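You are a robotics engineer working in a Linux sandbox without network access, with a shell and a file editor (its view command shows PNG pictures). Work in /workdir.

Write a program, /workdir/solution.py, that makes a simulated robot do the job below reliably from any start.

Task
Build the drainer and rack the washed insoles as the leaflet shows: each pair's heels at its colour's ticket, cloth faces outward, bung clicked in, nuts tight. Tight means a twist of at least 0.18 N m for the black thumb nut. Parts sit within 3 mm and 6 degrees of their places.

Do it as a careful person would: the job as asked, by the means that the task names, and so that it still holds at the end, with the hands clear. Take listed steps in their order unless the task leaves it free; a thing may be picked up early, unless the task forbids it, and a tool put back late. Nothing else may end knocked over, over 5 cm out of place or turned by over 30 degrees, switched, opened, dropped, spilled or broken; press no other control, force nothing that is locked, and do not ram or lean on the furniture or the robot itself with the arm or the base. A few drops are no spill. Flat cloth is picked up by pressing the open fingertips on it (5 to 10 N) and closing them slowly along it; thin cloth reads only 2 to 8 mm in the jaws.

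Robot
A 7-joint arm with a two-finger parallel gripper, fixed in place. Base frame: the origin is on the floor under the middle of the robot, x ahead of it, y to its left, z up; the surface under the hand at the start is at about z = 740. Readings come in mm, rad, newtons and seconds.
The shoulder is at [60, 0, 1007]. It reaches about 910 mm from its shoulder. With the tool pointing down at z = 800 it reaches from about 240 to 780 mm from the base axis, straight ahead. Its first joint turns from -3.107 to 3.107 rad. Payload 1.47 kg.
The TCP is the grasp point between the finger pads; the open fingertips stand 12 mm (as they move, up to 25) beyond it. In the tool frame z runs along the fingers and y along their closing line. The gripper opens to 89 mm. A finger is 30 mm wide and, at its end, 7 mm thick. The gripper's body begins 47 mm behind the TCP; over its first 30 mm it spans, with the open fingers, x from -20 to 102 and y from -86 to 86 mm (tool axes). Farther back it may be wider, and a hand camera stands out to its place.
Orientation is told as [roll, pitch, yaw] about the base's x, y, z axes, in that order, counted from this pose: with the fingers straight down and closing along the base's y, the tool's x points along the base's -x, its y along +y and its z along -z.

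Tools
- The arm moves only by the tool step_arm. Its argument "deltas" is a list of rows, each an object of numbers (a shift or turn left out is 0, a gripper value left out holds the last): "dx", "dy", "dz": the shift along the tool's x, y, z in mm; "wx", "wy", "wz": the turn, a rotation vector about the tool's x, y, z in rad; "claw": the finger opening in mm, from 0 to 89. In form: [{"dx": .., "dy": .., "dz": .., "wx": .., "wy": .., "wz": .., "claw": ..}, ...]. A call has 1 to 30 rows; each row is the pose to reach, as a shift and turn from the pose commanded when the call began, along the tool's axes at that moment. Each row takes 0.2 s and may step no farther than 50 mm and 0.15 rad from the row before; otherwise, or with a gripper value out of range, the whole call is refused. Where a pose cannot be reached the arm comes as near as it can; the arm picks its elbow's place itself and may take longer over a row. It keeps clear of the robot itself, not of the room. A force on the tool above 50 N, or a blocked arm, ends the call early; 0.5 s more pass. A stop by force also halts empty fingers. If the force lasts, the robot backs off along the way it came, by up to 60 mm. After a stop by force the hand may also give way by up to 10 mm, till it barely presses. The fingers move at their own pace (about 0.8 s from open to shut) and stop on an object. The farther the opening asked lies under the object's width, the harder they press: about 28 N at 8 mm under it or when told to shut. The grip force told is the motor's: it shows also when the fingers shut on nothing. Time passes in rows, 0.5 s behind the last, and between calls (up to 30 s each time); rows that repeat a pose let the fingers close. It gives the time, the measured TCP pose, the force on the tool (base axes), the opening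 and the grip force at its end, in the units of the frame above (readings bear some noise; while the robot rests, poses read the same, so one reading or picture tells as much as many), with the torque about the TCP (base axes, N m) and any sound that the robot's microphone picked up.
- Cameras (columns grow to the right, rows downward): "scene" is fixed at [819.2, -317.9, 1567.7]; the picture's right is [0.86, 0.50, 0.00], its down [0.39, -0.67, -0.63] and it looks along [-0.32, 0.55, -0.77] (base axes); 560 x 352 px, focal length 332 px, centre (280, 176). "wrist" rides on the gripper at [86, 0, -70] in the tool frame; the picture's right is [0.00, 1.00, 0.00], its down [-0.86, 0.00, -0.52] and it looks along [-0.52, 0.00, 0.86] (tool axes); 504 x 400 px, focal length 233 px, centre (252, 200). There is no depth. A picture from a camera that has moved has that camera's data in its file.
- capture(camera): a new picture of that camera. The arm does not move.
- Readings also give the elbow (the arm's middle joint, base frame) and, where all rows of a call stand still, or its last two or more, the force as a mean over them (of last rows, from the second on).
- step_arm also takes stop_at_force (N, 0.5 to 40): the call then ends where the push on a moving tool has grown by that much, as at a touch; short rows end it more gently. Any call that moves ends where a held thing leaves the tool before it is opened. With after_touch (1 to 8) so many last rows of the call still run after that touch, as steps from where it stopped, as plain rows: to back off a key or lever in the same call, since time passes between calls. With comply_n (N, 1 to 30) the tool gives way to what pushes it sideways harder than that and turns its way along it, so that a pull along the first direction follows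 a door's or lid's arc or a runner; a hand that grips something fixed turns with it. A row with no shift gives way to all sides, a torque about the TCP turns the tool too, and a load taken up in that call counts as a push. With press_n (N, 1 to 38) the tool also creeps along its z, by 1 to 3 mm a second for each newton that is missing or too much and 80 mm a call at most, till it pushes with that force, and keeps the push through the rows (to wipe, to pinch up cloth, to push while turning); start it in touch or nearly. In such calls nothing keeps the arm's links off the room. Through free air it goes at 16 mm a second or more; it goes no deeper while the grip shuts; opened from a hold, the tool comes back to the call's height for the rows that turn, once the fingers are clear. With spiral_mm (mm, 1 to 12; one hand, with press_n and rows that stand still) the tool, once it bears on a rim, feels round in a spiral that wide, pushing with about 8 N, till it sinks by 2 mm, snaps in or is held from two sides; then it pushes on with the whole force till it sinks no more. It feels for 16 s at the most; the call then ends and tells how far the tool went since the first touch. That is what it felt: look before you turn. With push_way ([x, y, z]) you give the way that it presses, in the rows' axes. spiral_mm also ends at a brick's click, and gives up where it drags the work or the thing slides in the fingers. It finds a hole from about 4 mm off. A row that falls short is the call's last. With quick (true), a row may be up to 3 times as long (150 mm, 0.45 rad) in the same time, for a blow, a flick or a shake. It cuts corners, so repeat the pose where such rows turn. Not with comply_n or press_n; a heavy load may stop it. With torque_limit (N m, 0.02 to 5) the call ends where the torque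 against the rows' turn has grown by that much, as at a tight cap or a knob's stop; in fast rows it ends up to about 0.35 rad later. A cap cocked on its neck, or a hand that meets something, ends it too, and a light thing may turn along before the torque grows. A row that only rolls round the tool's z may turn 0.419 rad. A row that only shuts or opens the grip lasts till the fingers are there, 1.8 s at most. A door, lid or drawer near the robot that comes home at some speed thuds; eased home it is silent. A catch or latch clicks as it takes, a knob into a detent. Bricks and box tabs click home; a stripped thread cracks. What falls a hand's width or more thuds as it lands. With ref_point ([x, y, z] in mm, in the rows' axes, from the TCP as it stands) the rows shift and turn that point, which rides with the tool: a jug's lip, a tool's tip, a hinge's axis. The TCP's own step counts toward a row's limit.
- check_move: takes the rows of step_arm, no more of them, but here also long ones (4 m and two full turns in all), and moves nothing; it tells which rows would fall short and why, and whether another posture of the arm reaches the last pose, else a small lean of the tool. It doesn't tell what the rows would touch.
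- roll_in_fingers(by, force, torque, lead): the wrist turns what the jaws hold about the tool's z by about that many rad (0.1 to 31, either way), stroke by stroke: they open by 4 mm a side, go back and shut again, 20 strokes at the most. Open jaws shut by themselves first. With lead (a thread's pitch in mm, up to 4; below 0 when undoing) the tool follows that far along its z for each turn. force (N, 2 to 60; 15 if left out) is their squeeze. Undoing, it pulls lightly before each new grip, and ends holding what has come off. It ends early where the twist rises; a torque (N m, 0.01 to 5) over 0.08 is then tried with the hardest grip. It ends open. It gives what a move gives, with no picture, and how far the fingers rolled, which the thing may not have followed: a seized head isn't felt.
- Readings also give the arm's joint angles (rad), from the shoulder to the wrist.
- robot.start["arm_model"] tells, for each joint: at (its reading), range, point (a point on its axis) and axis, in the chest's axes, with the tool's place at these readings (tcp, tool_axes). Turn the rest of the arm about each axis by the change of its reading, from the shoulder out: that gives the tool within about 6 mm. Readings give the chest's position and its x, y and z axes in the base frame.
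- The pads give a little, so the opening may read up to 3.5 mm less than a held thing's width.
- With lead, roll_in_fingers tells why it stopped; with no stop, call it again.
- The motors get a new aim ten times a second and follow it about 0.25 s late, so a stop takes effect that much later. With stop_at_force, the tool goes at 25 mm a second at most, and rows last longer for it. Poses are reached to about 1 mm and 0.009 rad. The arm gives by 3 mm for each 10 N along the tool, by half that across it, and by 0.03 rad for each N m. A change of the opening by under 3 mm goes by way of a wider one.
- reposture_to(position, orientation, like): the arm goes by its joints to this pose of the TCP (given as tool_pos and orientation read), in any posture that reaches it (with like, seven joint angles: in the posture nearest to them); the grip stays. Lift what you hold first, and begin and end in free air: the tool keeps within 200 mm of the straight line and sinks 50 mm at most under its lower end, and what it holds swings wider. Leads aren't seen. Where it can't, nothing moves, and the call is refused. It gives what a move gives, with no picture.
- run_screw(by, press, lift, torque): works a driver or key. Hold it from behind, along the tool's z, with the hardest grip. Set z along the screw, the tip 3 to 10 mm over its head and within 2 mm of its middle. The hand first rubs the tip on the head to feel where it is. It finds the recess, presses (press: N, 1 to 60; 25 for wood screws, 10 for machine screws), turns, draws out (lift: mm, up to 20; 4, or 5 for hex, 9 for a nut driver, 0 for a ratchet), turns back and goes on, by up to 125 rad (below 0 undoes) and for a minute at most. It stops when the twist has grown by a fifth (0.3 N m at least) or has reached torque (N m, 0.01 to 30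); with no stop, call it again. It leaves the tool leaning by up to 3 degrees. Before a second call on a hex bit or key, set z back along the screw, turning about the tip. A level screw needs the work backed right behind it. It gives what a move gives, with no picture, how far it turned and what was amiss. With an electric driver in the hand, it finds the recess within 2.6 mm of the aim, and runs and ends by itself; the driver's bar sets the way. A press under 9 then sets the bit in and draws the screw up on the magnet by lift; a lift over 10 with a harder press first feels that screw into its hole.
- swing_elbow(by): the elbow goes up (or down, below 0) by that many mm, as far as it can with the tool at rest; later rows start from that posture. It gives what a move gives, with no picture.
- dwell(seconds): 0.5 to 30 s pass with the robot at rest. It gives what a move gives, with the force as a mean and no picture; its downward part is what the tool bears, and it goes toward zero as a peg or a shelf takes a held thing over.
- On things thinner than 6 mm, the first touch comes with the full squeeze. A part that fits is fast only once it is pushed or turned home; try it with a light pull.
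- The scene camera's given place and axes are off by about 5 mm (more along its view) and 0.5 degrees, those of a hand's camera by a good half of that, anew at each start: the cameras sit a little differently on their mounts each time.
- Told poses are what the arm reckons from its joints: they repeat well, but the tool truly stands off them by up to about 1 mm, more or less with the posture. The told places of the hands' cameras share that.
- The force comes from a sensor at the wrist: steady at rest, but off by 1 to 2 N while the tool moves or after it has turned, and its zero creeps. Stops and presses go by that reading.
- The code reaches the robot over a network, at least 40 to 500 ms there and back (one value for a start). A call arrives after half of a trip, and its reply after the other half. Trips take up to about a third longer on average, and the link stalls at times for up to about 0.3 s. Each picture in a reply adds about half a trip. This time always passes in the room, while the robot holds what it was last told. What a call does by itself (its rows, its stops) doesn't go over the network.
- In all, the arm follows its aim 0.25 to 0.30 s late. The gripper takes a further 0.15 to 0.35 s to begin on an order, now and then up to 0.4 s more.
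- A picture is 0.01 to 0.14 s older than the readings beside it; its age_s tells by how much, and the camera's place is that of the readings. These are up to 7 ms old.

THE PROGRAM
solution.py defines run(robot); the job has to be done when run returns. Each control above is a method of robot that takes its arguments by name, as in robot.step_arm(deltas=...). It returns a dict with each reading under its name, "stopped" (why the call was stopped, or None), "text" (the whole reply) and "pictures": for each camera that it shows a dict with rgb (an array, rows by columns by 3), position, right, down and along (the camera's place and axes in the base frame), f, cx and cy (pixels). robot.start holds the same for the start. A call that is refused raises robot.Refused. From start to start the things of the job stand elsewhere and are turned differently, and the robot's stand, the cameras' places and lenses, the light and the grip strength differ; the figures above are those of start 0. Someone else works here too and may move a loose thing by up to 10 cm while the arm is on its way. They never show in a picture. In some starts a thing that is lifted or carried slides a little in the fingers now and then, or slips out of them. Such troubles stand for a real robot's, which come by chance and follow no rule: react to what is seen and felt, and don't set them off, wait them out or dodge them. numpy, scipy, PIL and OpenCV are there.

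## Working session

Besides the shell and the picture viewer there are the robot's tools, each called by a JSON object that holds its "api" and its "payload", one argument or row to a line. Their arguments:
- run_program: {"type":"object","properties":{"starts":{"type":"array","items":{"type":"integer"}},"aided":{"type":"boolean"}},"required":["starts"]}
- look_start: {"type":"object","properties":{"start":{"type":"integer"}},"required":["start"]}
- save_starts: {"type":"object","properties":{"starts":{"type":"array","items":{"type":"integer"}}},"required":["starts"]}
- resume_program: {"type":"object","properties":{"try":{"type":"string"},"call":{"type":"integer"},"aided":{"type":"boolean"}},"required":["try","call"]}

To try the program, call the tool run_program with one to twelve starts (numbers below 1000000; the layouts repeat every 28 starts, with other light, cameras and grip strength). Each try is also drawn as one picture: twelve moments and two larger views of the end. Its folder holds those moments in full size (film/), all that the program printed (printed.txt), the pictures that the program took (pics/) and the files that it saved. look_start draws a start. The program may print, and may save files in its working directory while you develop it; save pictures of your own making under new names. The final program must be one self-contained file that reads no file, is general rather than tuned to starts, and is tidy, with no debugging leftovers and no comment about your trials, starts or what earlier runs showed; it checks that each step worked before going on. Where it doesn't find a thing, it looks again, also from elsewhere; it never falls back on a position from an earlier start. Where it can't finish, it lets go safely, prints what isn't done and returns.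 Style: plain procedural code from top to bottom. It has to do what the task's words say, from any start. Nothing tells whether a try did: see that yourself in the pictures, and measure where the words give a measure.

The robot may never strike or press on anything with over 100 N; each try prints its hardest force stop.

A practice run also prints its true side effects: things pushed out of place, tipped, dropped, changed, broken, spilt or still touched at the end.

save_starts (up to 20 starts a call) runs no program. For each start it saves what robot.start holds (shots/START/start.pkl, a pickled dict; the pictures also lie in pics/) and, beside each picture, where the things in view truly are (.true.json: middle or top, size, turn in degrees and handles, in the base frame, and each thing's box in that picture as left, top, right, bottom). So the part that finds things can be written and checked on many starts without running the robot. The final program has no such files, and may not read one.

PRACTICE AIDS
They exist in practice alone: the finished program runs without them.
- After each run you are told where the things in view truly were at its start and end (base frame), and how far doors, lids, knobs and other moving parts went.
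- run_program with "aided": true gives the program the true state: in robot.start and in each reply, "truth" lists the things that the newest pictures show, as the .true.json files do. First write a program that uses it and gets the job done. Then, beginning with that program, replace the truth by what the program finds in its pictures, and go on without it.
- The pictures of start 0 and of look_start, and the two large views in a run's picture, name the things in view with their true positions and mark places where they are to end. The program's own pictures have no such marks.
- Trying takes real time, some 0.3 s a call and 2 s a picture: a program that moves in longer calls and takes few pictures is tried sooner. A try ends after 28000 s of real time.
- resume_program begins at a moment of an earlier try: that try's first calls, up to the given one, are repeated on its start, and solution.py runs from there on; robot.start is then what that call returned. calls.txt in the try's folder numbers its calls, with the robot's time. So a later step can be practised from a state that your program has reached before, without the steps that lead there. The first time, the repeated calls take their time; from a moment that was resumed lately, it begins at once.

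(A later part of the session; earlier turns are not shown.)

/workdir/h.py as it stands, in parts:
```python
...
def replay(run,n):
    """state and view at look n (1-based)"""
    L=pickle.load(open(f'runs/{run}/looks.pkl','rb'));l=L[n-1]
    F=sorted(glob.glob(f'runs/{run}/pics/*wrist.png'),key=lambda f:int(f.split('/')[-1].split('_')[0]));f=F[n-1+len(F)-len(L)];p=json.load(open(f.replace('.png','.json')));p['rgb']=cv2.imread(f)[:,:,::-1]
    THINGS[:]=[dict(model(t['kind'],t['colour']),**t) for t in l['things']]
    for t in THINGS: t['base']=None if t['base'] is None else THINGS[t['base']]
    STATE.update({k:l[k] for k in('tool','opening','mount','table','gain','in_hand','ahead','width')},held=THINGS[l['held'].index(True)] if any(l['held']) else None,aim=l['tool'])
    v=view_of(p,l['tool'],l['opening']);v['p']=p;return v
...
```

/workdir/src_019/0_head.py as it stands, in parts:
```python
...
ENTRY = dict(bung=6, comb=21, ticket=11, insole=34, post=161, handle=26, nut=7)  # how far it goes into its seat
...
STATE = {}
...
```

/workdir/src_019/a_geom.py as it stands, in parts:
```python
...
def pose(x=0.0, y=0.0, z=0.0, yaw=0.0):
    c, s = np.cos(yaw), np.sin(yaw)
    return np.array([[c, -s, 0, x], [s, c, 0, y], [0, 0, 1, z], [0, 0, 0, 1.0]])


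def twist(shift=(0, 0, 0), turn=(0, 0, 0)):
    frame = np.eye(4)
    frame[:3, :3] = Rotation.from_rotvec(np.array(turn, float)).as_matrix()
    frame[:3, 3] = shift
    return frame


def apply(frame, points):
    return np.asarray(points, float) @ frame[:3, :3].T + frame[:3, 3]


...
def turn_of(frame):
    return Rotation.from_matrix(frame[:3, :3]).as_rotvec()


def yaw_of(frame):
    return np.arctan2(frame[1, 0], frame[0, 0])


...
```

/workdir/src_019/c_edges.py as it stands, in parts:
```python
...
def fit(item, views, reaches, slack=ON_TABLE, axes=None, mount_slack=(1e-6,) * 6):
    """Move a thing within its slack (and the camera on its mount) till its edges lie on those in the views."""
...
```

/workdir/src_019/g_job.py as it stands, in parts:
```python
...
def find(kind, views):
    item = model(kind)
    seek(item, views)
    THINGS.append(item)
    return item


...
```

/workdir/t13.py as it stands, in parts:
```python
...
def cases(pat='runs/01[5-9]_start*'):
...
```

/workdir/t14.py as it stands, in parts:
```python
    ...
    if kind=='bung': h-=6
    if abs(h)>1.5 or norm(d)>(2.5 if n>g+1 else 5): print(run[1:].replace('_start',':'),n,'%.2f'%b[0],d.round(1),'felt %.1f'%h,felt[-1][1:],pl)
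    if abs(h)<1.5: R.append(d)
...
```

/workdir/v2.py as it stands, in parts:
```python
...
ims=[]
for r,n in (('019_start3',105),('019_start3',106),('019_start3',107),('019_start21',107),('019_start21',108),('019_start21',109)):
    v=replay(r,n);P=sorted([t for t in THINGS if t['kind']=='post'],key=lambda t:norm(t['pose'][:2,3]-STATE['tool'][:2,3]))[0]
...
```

View /workdir/v/a.png

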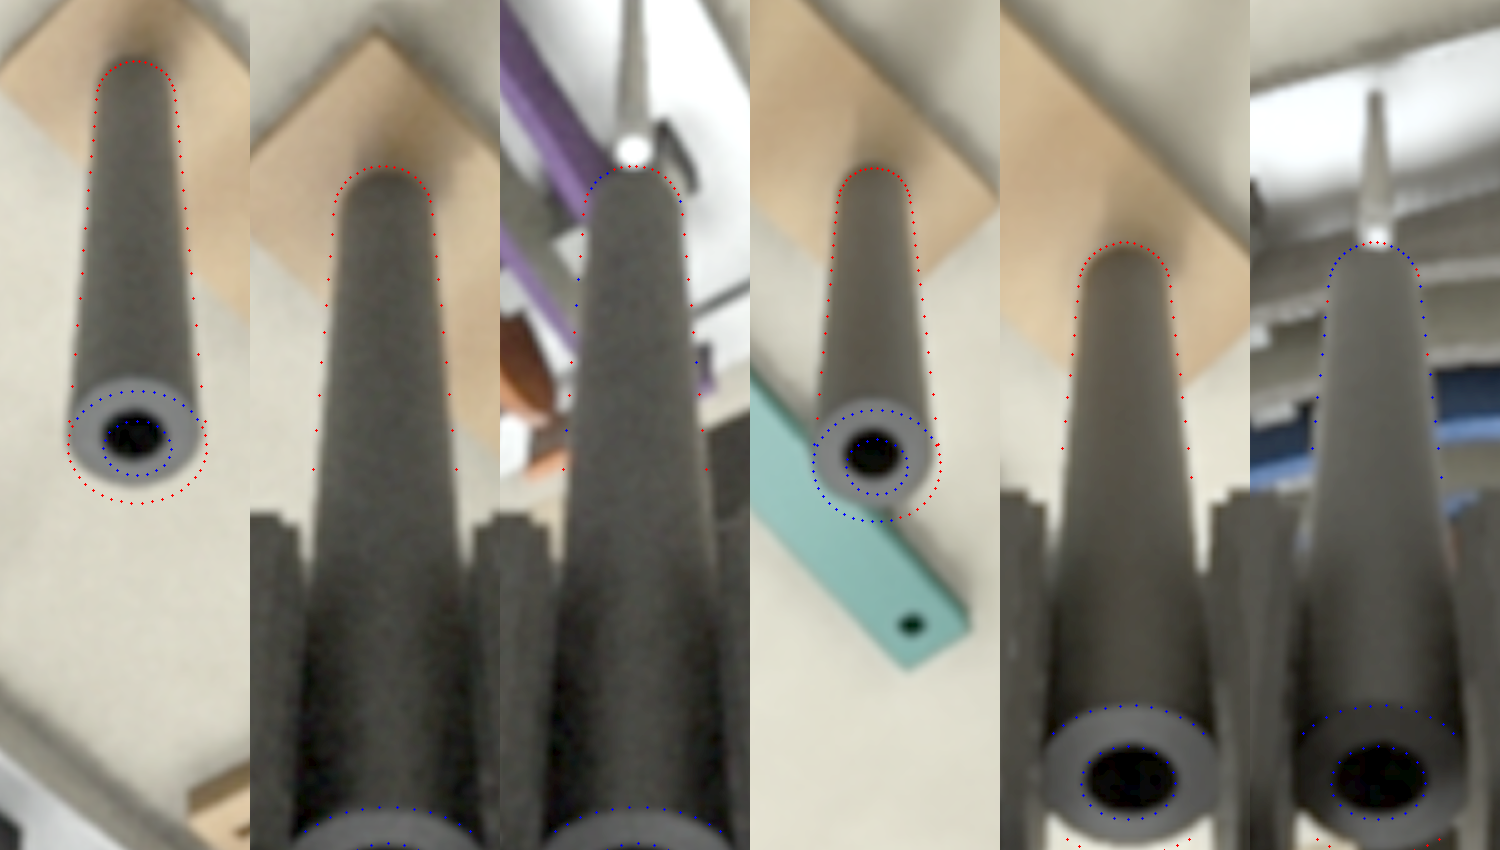

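```bash
cd /workdir && export OMP_NUM_THREADS=1 && sed -i 's/01\[5-9\]/01[7-9]/' t13.py && python t13.py && cat > t15.py <<'E'
__name__='x';exec(open('t13.py').read())
def slid(part,view,guesses,rot):
    thought,tried=STATE['tool']@STATE['in_hand'],[]
    A=pose(*apply(STATE['tool'],(0,0,12)),yaw_of(STATE['tool']))
    for x,z,r in guesses:
        part['pose']=A@twist((x,0,-z),(0,r,0))@inv(A)@thought
        s=fit(part,[view],(5,3,2),(4,0.4,4,0.003,rot,0.004),A)
        D=inv(A)@part['pose']@inv(thought)@A
        b=A[:3,:3].T@(part['pose']-thought)[:3,3]
        d=np.array([b[0],b[1],-b[2],np.degrees(turn_of(D)[1])])
        tried.append((s-0.004*norm(d),*d))
    part['pose']=thought
    return np.array(max(tried))
for kind,rot in (('post',.02),('comb',.03),('nut',.01),('bung',.01),('ticket',.01)):
  R=[]
  for run,k,g,n,felt,pl,went in cases('runs/01[679]_start*'):
    if k!=kind: continue
    v=replay(run,n);b=slid(STATE['held'],v,[(0,0,0),(3,3,0),(-3,3,0),(0,7,0)],rot)
    h=float(felt[0][0]);d=b[1:]
    if kind=='bung': h-=6
    if abs(h)>1.5 or norm(d[:3])>3: print(run[1:].replace('_start',':'),n,'%.2f'%b[0],d.round(1),'felt %.1f'%h,felt[-1][1:],pl)
    if abs(h)<1.5: R.append(d)
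  print(kind,len(R),np.mean(R,0),np.std(R,0))
E
timeout 500 python t15.py | awk '{if(NR<70)print}'
```

```text
17:0 insole 62 12.0 1  [4.23 0.85] 
17:11 ticket 41 2.1 1  [0.03 0.48] 
17:11 ticket 49 2.0 1  [-0.36 0.2 ] 
17:11 ticket 53 3.2 1  [-0.88 -0.26] 
17:11 insole 82 34.17 25 15.56 2.96 -1.22 None 
17:11 insole 90 8.43 1  [2.67 0.28] 
17:11 insole 99 12.6 1  [3.28 0.45] 
17:12 comb 37 21.1 3 2.40 -1.10 0.00 [0.71 0.74] 
17:12 insole 72 18.61 25 18.87 2.96 -1.22 None 
17:12 insole 76 6.87 1  [3.77 1. ] 
17:12 insole 100 10.23 1  [2.34 0.65] 
17:14 ticket 45 12.2 2 1.10 1.10 0.00 [0.34 0.06] 
17:14 ticket 49 10.9 3 -0.20 -1.10 0.00 [-0.77 -0.52] 
17:14 ticket 53 2.31 1  [-1.03 -0.54] 
17:14 post 103 163.9 25 74.60 2.96 -1.22 None 
17:15 ticket 44 1.8 1  [ 0.33 -0.07] 
17:15 insole 85 6.53 1  [3.1 0.33] 
17:15 nut 125 6.11 2 0.53 1.10 0.00 [-0.14 -0.31] 
17:9 comb 32 20.4 2 -0.00 1.10 0.00 [-0.1 0.22] 
19:14 insole 81 4.99 1  [2.27 0.54] 
19:14 nut 120 6.9 3 1.00 -1.10 0.00 [0.14 0.54] 
19:19 comb 31 19.9 2 -0.10 1.10 0.00 [0.69 0.21] 
19:19 ticket 44 11.4 2 0.10 1.10 0.00 [-0.38 0.07] 
19:21 ticket 44 1.7 1  [-0.66 0.14] 
19:21 insole 61 4.54 1  [ 2.21 -0.12] 
19:21 insole 84 10.82 1  [3.38 0.45] 
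19:21 insole 93 20.89 1  [ 1.06 -1.64] 
19:21 post 109 163.01 29 62.90 -2.26 2.26 None 
19:21 post 122 162.55 2 1.47 1.10 0.00 [0.11 0.49] 
19:22 bung 26 7.9 1  [-0.57 -0.41] [-0.6, 0.1, -4.9]
19:23 comb 41 20.6 2 0.70 1.10 0.00 [-0.87 -0.27] 
19:23 ticket 69 -2.89 1  [ 0.22 -0.87] 
19:23 insole 106 9.41 1  [ 3.08 -0.18] 
19:23 nut 145 -2.08 1  [-0.27 -0.09] 
19:24 comb 31 10.6 2 -0.20 1.10 0.00 [1.01 0.02] 
19:26 bung 26 10.7 1  [-0.27 0.74] [-0.2, 0.1, -3.7]
19:26 ticket 44 3.2 1  [-0.29 -0.18] 
19:26 ticket 48 11.0 2 0.10 1.10 0.00 [-0.41 0.25] 
19:26 insole 56 11.49 1  [3.8 0.57] 
19:26 insole 80 13.14 1  [ 1.73 -0.12] 
19:26 insole 99 5.72 1  [1.29 0.06] 
19:27 ticket 44 10.11 2 -0.39 1.10 0.00 [-0.42 0.64] 
19:27 insole 76 10.75 1  [ 3.37 -0.36] 
19:27 insole 80 6.93 1  [ 1.71 -0.01] 
19:27 insole 89 6.31 1  [ 1.4 -0.08] 
19:3 post 107 161.61 29 64.41 -2.26 2.26 None 
19:3 nut 135 20.71 29 19.91 -2.26 2.26 None 
19:3 nut 139 20.61 29 19.51 -2.26 2.26 None 
19:3 nut 143 20.41 29 19.61 -2.26 2.26 None 
19:3 nut 147 20.11 29 19.61 -2.26 2.26 None 
Counter({'insole': 155, 'ticket': 70, 'comb': 39, 'post': 35, 'nut': 28, 'bung': 20})
16:13 103 0.76 [-2.   0.4  2.5 -0.5] felt 0.0 [] [-0.49 0.55]
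16:3 102 0.79 [-1.7 -0.3  2.8 -0.7] felt 0.3 [] [0.16 0.59]
16:4 98 0.83 [-1.5  0.2  2.9 -0.2] felt 0.0 [] [-0.18 0.02]
16:4 103 0.68 [-1.1 -0.1  3.  -0.1] felt 0.0 [] [-0.62 -0.2 ]
16:5 102 0.82 [-2.2 -0.   3.  -0.7] felt 0.2 [] [-0.51 0.45]
16:6 107 0.47 [-0.4  0.4  7.8  0.8] felt 161.2 [] [-0.1 -0.2]
16:6 112 0.75 [-2.2 -0.1  3.  -0.5] felt 161.3 [] None
16:6 120 0.74 [-2.5 -0.6  2.9 -0.6] felt 161.1 [] None
17:11 114 0.59 [-1.2  0.   2.8 -0.5] felt -0.3 ['0.00', '0.00'] [ 0.68 -0.34]
17:11 119 0.80 [-1.2 -0.5  2.7 -0.5] felt -0.3 ['0.00', '0.00'] [0.72 0.19]
17:12 110 0.68 [-1.3 -0.2  3.5 -1. ] felt 0.0 ['0.00', '0.00'] [0.45 0.07]
17:12 115 0.73 [-2.4  0.5  7.1 -0.2] felt -0.3 ['0.00', '0.00'] [-0.59 0.35]
17:14 103 0.64 [-5.8  0.   5.8 -0.2] felt 163.9 ['2.96', '-1.22'] None
17:15 110 0.75 [-1.5 -0.1  3.9 -0.4] felt 0.1 ['0.00', '0.00'] [-0.32 0.42]
17:16 103 0.75 [-1.4 -0.1  2.8 -0.5] felt 0.3 ['0.00', '0.00'] [0.08 0.48]
17:17 105 0.74 [-1.4  0.4  2.8 -0.6] felt 0.1 ['0.00', '0.00'] [-0.5 0.33]
17:17 110 0.70 [-1.4 -0.2  3.  -0.4] felt 0.1 ['0.00', '0.00'] [-0.53 -0.04]
17:2 107 0.82 [-1.6 -0.5  2.5 -0.6] felt -0.3 ['0.00', '0.00'] [-0.5 0.13]
19:14 106 0.68 [-1.3  0.3  3.4 -0.6] felt 0.7 ['0.00', '0.00'] [ 0.23 -0.26]
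19:21 109 0.51 [-1.7 -0.   2.7 -0. ] felt 163.0 ['-2.26', '2.26'] None
19:21 122 0.43 [-1.1 -0.5  3.8 -0.1] felt 162.6 ['1.10', '0.00'] [0.11 0.49]
19:22 97 0.68 [-2.1 -0.3  3.9 -0.9] felt 0.2 ['0.00', '0.00'] [-0.08 0.01]
19:22 102 0.81 [-1.7 -0.2  3.2 -0.6] felt 0.0 ['0.00', '0.00'] [ 0.49 -0.78]
19:26 110 0.64 [-1.7 -0.6  2.6 -0.6] felt 0.0 ['0.00', '0.00'] [0.83 0.23]
19:27 112 0.71 [-1.3 -0.2 12.9  0.4] felt 0.5 ['0.00', '0.00'] [-0.45 0.26]
19:3 102 0.80 [-2.2 -0.1  2.7 -0.6] felt 0.0 ['0.00', '0.00'] [-0.05 0.24]
19:3 107 0.71 [-1.  -0.2  2.4 -1.1] felt 161.6 ['-2.26', '2.26'] None
post 41 [-1.28 -0.01  2.86 -0.43] [0.45 0.27 1.86 0.33]
16:11 37 0.64 [-0.   0.   0.7 -0.1] felt 19.6 [] None
16:6 42 0.51 [-2.1 -0.   2.  -0.1] felt 5.7 [] [-1.07 -0.35]
17:12 37 0.59 [ 0.3  0.1  4.5 -0.1] felt 21.1 ['-1.10', '0.00'] [0.71 0.74]
17:9 32 0.58 [-0.6 -0.1  0.5 -0. ] felt 20.4 ['1.10', '0.00'] [-0.1 0.22]
19:19 31 0.64 [ 0.  -0.1  0.5 -0. ] felt 19.9 ['1.10', '0.00'] [0.69 0.21]
19:21 31 0.59 [-0.5 -0.2  4.9  0.1] felt -0.0 ['0.00', '0.00'] [-0.59 -0.57]
19:23 41 0.66 [-0.6 -0.2  0.7  0.1] felt 20.6 ['1.10', '0.00'] [-0.87 -0.27]
19:24 31 0.67 [-0.4 -0.3  0.6 -0. ] felt 10.6 ['1.10', '0.00'] [1.01 0.02]
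19:27 36 0.64 [-1.6 -0.2  2.6  2.1] felt -0.1 ['0.00', '0.00'] [-0.14 0.38]
comb 48 [-0.18 -0.05  0.65  0.03] [0.31 0.14 0.71 0.32]
16:6 136 0.46 [-3.8 -0.2  3.5  0. ] felt 1.0 [] [-0.17 0. ]
16:7 114 0.61 [-1.5 -0.1  1.6 -0.1] felt 6.0 [] [-0.15 0.04]
17:15 125 0.53 [-0.5 -0.   1.7  0.3] felt 6.1 ['1.10', '0.00'] [-0.14 -0.31]
19:14 120 0.50 [-2.8  0.1  2.9  0. ] felt 6.9 ['-1.10', '0.00'] [0.14 0.54]
19:23 145 0.55 [-1.7 -0.1 -0.7 -0.1] felt -2.1 ['0.00', '0.00'] [-0.27 -0.09]
19:3 135 0.54 [-2.  -0.   1.8 -0.2] felt 20.7 ['-2.26', '2.26'] None
19:3 139 0.58 [-2.4 -0.   2.1 -0.2] felt 20.6 ['-2.26', '2.26'] None
19:3 143 0.51 [-1.8 -0.   1.8 -0.2] felt 20.4 ['-2.26', '2.26'] None
19:3 147 0.55 [-2.  -0.   1.8 -0.2] felt 20.1 ['-2.26', '2.26'] None
nut 30 [-1.23 -0.04  1.24 -0.1 ] [0.76 0.12 0.84 0.08]
16:11 27 0.59 [-2.1  0.1  4.5  0.1] felt -1.7 [] [-0.41 -0.33]
16:13 27 0.57 [-4.1 -0.1  5.3 -0. ] felt -0.9 [] [ 0.24 -1.03]
16:24 27 0.53 [-2.8 -0.2  5.  -0. ] felt -1.1 [] [-0.71 0.36]
16:3 31 0.67 [-7.5 -0.2  4.2 -0.1] felt -1.2 [] [-0.76 -0.01]
16:4 27 0.61 [-4.8  0.   5.4 -0. ] felt 1.0 [] [-0.41 -0.21]
16:5 27 0.55 [-5.2 -0.   5.5 -0. ] felt -1.4 [] [ 0.36 -0.08]
16:6 32 0.61 [-5.1 -0.1  6.  -0. ] felt 1.8 [] [0.04 0.06]
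16:7 27 0.59 [-5.  -0.1  5.9 -0. ] felt -2.0 [] [-0.37 -0.53]
17:0 27 0.54 [-4.9 -0.1  5.7 -0.1] felt -2.1 ['0.00', '0.00'] [0.56 0.39]
17:11 27 0.60 [-1.9 -0.   4.   0. ] felt -0.8 ['0.00', '0.00'] [ 0.29 -0.41]
17:12 27 0.52 [-5.3  0.1  5.9  0. ] felt 0.2 ['0.00', '0.00'] [0.94 0.1 ]
17:14 27 0.55 [-4.  -0.1  7.3 -0.1] felt -1.6 ['0.00', '0.00'] [0.02 0.35]
17:15 27 0.60 [-4.9 -0.1  6.1 -0.1] felt -1.5 ['0.00', '0.00'] [0.03 0.32]
17:16 27 0.57 [-4.   0.   5.  -0.1] felt -1.0 ['0.00', '0.00'] [0.31 0.07]
17:17 34 0.55 [-4.5 -0.1  5.1 -0.1] felt -1.7 ['0.00', '0.00'] [-0.74 0.35]
17:2 27 0.56 [-4.  0.  5. -0.] felt -1.8 ['0.00', '0.00'] [ 0.14 -0.29]
17:9 27 0.56 [-4.6 -0.1  5.5 -0.1] felt -0.5 ['0.00', '0.00'] [-0.01 0.18]
19:14 26 0.59 [-4.3 -0.   7.2 -0.1] felt 1.5 ['0.00', '0.00'] [0.2 0.12]
19:18 26 0.55 [-5.1 -0.2  5.6 -0. ] felt -1.1 ['0.00', '0.00'] [-0.02 0.28]
19:19 26 0.55 [-4.3  0.   5.  -0.1] felt -1.9 ['0.00', '0.00'] [ 0.15 -1.05]
19:21 26 0.56 [-4.1 -0.2  7.   0. ] felt -1.1 ['0.00', '0.00'] [-1.95 -0.18]
```

```bash
cd /workdir && export OMP_NUM_THREADS=1 && cat > t15.py <<'E'
__name__='x';exec(open('t13.py').read())
def slid(part,view,z,rot):
    thought,tried=STATE['tool']@STATE['in_hand'],[]
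    A=pose(*apply(STATE['tool'],(0,0,12)),yaw_of(STATE['tool']))
    for x in (0,3,-3):
        part['pose']=A@twist((x,0,-z))@inv(A)@thought
        s=fit(part,[view],(5,3,2),(4,0.4,0.01,0.003,rot,0.004),A)
        D=inv(A)@part['pose']@inv(thought)@A
        b=A[:3,:3].T@(part['pose']-thought)[:3,3]
        d=np.array([b[0],b[1],-b[2],np.degrees(turn_of(D)[1])])
        tried.append((s-0.004*norm(d),*d))
    part['pose']=thought
    return np.array(max(tried))
for kind,rot in (('post',.02),('post',.002),('comb',.03),('nut',.001),('ticket',.001)):
  R=[]
  for run,k,g,n,felt,pl,went in cases('runs/01[679]_start*'):
    if k!=kind or (run=='019_start3' and k=='nut' and n>130): continue
    h=float(felt[0][0]);z=max(h-ENTRY[kind],0) if h>ENTRY[kind]-3 else h if h<5 else 0
    v=replay(run,n);b=slid(STATE['held'],v,z,rot)
    d=b[1:]
    if abs(h)>1.5 or norm(d[:2])>1.3: print(run[1:].replace('_start',':'),n,'%.2f'%b[0],d.round(1),'felt %.1f'%h,felt[-1])
    if abs(h)<1.5: R.append(d)
  print(kind,len(R),np.mean(R,0),np.std(R,0))
E
timeout 500 python t15.py | awk '{if(NR<70)print}'
```

```text
16:6 107 0.36 [ 1.4  0.4  0.2 -2. ] felt 161.2 ['161.18']
16:6 112 0.65 [-1.1 -0.1  0.3  0.8] felt 161.3 ['161.31']
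16:6 120 0.65 [-1.5 -0.6  0.1  0.8] felt 161.1 ['161.11']
17:14 103 0.60 [-4.8  0.1  2.8  0.8] felt 163.9 ['74.60', '2.96', '-1.22']
19:21 109 0.51 [-1.5  0.1  2.   0.1] felt 163.0 ['62.90', '-2.26', '2.26']
19:21 122 0.52 [-0.2 -0.2  1.5  0.9] felt 162.6 ['1.47', '1.10', '0.00']
19:3 107 0.64 [-0.2 -0.1  0.6 -0.3] felt 161.6 ['64.41', '-2.26', '2.26']
post 41 [-0.4   0.01  0.04  0.47] [0.39 0.29 0.21 0.27]
16:6 107 0.37 [1.4 0.4 0.2 0. ] felt 161.2 ['161.18']
16:6 112 0.57 [-0.5 -0.   0.3  0.3] felt 161.3 ['161.31']
16:6 120 0.59 [-0.9 -0.5  0.1  0.2] felt 161.1 ['161.11']
17:14 103 0.50 [-4.   0.1  2.9  0.2] felt 163.9 ['74.60', '2.96', '-1.22']
19:21 109 0.51 [-1.4  0.1  2.   0. ] felt 163.0 ['62.90', '-2.26', '2.26']
19:21 122 0.40 [ 1.5 -0.   1.6  0.1] felt 162.6 ['1.47', '1.10', '0.00']
19:3 107 0.62 [-0.6 -0.1  0.6 -0.1] felt 161.6 ['64.41', '-2.26', '2.26']
post 41 [ 0.08 -0.    0.04  0.12] [0.42 0.3  0.21 0.06]
16:11 37 0.49 [ 1.   0.  -0.  -0.5] felt 19.6 ['19.60']
16:6 37 0.59 [ 1.4 -0.1 -0.3 -0.2] felt -0.3 ['-0.28']
16:6 42 0.48 [-2.  -0.1 -0.1  0.2] felt 5.7 ['5.72']
17:12 37 0.36 [-1.7  0.1  0.1  2.6] felt 21.1 ['2.40', '-1.10', '0.00']
17:9 32 0.53 [ 0.2 -0.1 -0.  -0.4] felt 20.4 ['-0.00', '1.10', '0.00']
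19:19 31 0.57 [ 0.6 -0.1  0.  -0.2] felt 19.9 ['-0.10', '1.10', '0.00']
19:21 31 0.34 [-2.7 -0.1 -0.   3.3] felt -0.0 ['-0.00', '0.00', '0.00']
19:23 41 0.51 [ 0.6 -0.2  0.  -0.6] felt 20.6 ['0.70', '1.10', '0.00']
19:24 31 0.58 [-0.6 -0.3  0.   0.4] felt 10.6 ['-0.20', '1.10', '0.00']
comb 48 [ 0.34 -0.04 -0.04 -0.1 ] [0.58 0.14 0.23 0.59]
16:7 114 0.55 [-0.1 -0.2  0.  -0. ] felt 6.0 ['6.02']
17:15 125 0.53 [0.1 0.  0.  0. ] felt 6.1 ['0.53', '1.10', '0.00']
19:14 120 0.47 [ 0.4  0.2  0.  -0. ] felt 6.9 ['1.00', '-1.10', '0.00']
19:23 145 0.58 [-0.7 -0.  -2.1 -0. ] felt -2.1 ['-2.08', '0.00', '0.00']
nut 30 [-0.59 -0.04  0.56 -0.  ] [0.33 0.13 0.3  0.  ]
16:13 41 0.55 [ 1.4 -0.2 -0.5 -0. ] felt -0.5 ['-0.50']
16:13 53 0.48 [ 1.3  0.   0.2 -0. ] felt 0.2 ['0.20']
16:24 53 0.60 [ 1.7  0.1 -0.5 -0. ] felt -0.5 ['-0.50']
16:3 45 0.56 [ 1.5 -0.1 -0.2 -0. ] felt -0.2 ['-0.20']
16:4 41 0.58 [ 1.6 -0.2 -0.7 -0. ] felt -0.7 ['-0.69']
16:6 46 0.59 [ 2.   0.   2.5 -0. ] felt 2.5 ['2.50']
16:6 54 0.51 [ 0.9 -0.4  0.  -0. ] felt 10.2 ['10.20']
16:6 58 0.50 [ 1.5 -0.  -0.2 -0. ] felt -0.2 ['-0.20']
16:7 41 0.50 [ 2.3 -0.1 -1.   0. ] felt -1.0 ['-0.99']
17:11 41 0.54 [ 1.  -0.3  2.1  0. ] felt 2.1 ['2.10', '0.00', '0.00']
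17:11 49 0.69 [-1.7 -0.2  2.   0. ] felt 2.0 ['2.00', '0.00', '0.00']
17:11 53 0.52 [ 1.8 -0.2  3.2 -0. ] felt 3.2 ['3.20', '0.00', '0.00']
17:12 41 0.60 [ 1.8 -0.1 -0.6  0. ] felt -0.6 ['-0.59', '0.00', '0.00']
17:12 49 0.51 [ 1.5 -0.1 -0.3 -0. ] felt -0.3 ['-0.29', '0.00', '0.00']
17:14 45 0.60 [ 0.4  0.3  1.2 -0. ] felt 12.2 ['1.10', '1.10', '0.00']
17:14 49 0.58 [ 0.3  0.1  0.  -0. ] felt 10.9 ['-0.20', '-1.10', '0.00']
17:14 53 0.59 [ 1.   0.4  2.3 -0. ] felt 2.3 ['2.31', '0.00', '0.00']
17:15 44 0.49 [-0.3 -0.1  1.8  0. ] felt 1.8 ['1.80', '0.00', '0.00']
17:15 52 0.48 [ 1.8 -0.1 -0.1 -0. ] felt -0.1 ['-0.09', '0.00', '0.00']
17:16 49 0.53 [ 1.6 -0.1 -0.1 -0. ] felt -0.1 ['-0.09', '0.00', '0.00']
17:16 53 0.40 [-1.4  0.   0.1  0. ] felt 0.1 ['0.11', '0.00', '0.00']
17:2 41 0.62 [ 1.4  0.1 -0.3 -0. ] felt -0.3 ['-0.30', '0.00', '0.00']
17:2 49 0.58 [ 1.4 -0.1  0.  -0. ] felt 0.0 ['0.00', '0.00', '0.00']
17:2 53 0.66 [ 1.6  0.1  0.  -0. ] felt 0.0 ['0.01', '0.00', '0.00']
19:19 44 0.69 [-1.   0.   0.4  0. ] felt 11.4 ['0.10', '1.10', '0.00']
19:19 48 0.57 [ 2. -0. -0. -0.] felt 0.0 ['0.00', '0.00', '0.00']
19:21 40 0.49 [ 1.3  0.  -0.6 -0. ] felt -0.6 ['-0.60', '0.00', '0.00']
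19:21 44 0.47 [-0.9 -0.1  1.7 -0. ] felt 1.7 ['1.70', '0.00', '0.00']
19:22 40 0.51 [ 1.6 -0.1 -0.5  0. ] felt -0.5 ['-0.50', '0.00', '0.00']
19:22 48 0.46 [ 1.3 -0.1 -0.1 -0. ] felt -0.1 ['-0.09', '0.00', '0.00']
19:22 52 0.58 [ 1.9 -0.  -0.3 -0. ] felt -0.3 ['-0.29', '0.00', '0.00']
19:23 45 0.60 [ 1.3 -0.2  0.   0. ] felt 0.0 ['0.00', '0.00', '0.00']
19:23 69 0.50 [ 1.1 -0.1 -2.9  0. ] felt -2.9 ['-2.89', '0.00', '0.00']
19:26 44 0.53 [-0.  -0.1  3.2 -0. ] felt 3.2 ['3.20', '0.00', '0.00']
19:26 48 0.43 [ 0.7 -0.   0.  -0. ] felt 11.0 ['0.10', '1.10', '0.00']
19:26 52 0.52 [ 1.3 -0.  -0.1 -0. ] felt -0.1 ['-0.10', '0.00', '0.00']
19:27 40 0.58 [ 1.9 -0.2 -0.7 -0. ] felt -0.7 ['-0.70', '0.00', '0.00']
19:27 44 0.53 [-0.2 -0.2  0.  -0. ] felt 10.1 ['-0.39', '1.10', '0.00']
```

```bash
cd /workdir && for r in runs/01[5679]_start*; do r=${r#runs/}; ./L $r 'STEP teal' 6000 | python -c "
import sys,re
for l in sys.stdin:
    w=[x.strip() for x in l.split(';')]
    o=[]
    for x in w:
        if x.startswith('miss'): o.append('m'+x[5])
        elif x.startswith(('home','placed')): o.append(x)
        elif x.startswith('plan'): o.append(x[x.find('('):])
        elif x.startswith('SLID'): o.append('S')
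    print('$r',' '.join(o)[:210])
"; done
```

```text
015_start1 ([3.86 0 31.07] 0.42 36) S placed 0.48 [-2.59 0.12]
015_start10 ([0. 0. 27.14] 0.00 46) S placed 0.45 [-1.52 -0.08]
015_start13 e e e e e e e
015_start4 ([0. 0. 27.14] 0.00 46) S placed 0.15 [0 0.] ([0. 0. 27.14] 0.00 46) ([0. 0. 27.14] 0.00 46) ([0. 0. 27.14] 0.00 46) ([0. 0. 27.14] 0.00 46) ([0. 0. 27.14] 0.00 46) ([0. 0. 27.14] 0.00 46)
015_start8 ([0. 0. 27.14] 0.00 46) S placed 0.55 [2.55 -0.16]
016_start13 e ([7.42 0 31.27] 0.56 0.14) ([0. 0. 27.14] 0.00 0) placed 0.58 [1.39 0.02]
016_start3 ([10.84 0 30.89] 0.70 0) e ([127.42 0 31.27] 0.56 0.21) e e e e e e e e e e e e
016_start4 ([0. 0. 27.14] 0.00 0) placed 0.60 [0.93 0.8]
016_start5 ([28.92 0. 28.99] 0.14 0) placed 0.52 [-2.23 0.66]
016_start6 ([0. 0. 27.14] 0.00 0) placed 0.62 [2.15 0.12]
016_start7 ([0. 0. 27.14] 0.00 0) ([0. 0. 27.14] 0.00 0) placed 0.35 [1.88 -1.18]
017_start0 ([0. 0. 27.14] 0.00 0) home 0.01 placed 0.55 [-1.02 -0.56]
017_start11 ([0. 0. 27.14] 0.00 0) home 2.40 placed 0.51 [-0.42 -0.37]
017_start12 ([0. 0. 27.14] 0.00 0) home 0.12 placed 0.42 [0.5 -1.44]
017_start15 ([0. 0. 27.14] 0.00 0) m0 home 0.01 placed 0.51 [0.99 -0.9]
017_start16 ([0. 0. 27.14] 0.00 0) home 0.01 placed 0.48 [1.62 1.09]
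017_start17 ([0. 0. 27.14] 0.00 0) home -0.09 placed 0.54 [0.61 0.52]
017_start2 ([0. 0. 27.14] 0.00 0) home 0.00 placed 0.50 [0.9 0.42]
019_start14 ([30. 0. 27.14] 0.00 0) S m0 m0 m0 m0 m0 m0 m1 home -1.63 placed 0.62 [1.7 -0.45]
019_start19 ([0. 0. 27.14] 0.00 0) S home -1.42 placed 0.62 [-0.03 0.15]
019_start22 ([0. 0. 27.14] 0.00 0) S m0 home 22.50 S m0 m0 m0 m0 m0 home 21.60 ([0. 0. 27.14] 0.00 0) S home 24.05 home 23.43 ([0. 0. 27.14] 0.00 0) S m0 home 23.58 S home 23.35 ([0. 0. 27.14] 0.00 0) S m0 home 22.86 S m0 
019_start23 ([0. 0. 27.14] 0.00 0) S m0 m0 m0 m0 m0 m0 m0 m0 m0 m0 m0 m0 home -0.48 placed 0.61 [-1.98 0.87]
019_start24 ([-60. 0. 27.14] 0.00 0) S m0 m0 m0 m0 m0 m0 m0 m0 m0 m0 m0 m0 m0 m0 m0 m0 m0 m0 m0 m0 m0 m0 m0 m0 m0 m0 m0 m0 m0 m0 m0 m0 m0 m0 m0 m0 m0 m0 m0 m0 m0 m0 m0 m0 m0 m0 m0 m0 m0 m0 m0 m0 m0 m0 m0 m0 m0 home 29.16 S
019_start26 ([0. 0. 27.14] 0.00 0) ([0. 0. 27.14] 0.00 0) S m0 m0 m0 m0 m0 m0 m0 m0 m0 m0 m0 home 23.88 S home 23.67 ([0. 0. 27.14] 0.00 0) S m0 m0 m0 m0 m0 m0 m0 m0 m0 m0 m0 m0 m0 m0 m0 m0 m0 m0 m0 m0 m0 m0 m0 m0 m0 m0 m0
019_start27 ([0. 0. 27.14] 0.00 0) S m0 m0 m0 m0 m0 m0 m0 m0 m0 m0 m0 m0 m0 m0 m0 m0 m0 m0 m0 m0 m0 m0 m0 m0 m0 m0 m0 m0 m0 m0 m0 m0 m0 m0 m0 m0 m0 m0 m0 m0 m0 m0 m0 m0 m0 m0 m0 m0 m0 m0 m0 m0 m0 m0 m0 m0 m0 home 31.23 S m
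019_start3 ([10.84 0 30.89] 0.70 0) S m0 home 16.71 S home 7.97 placed 0.34 [0.61 -1.76]
```

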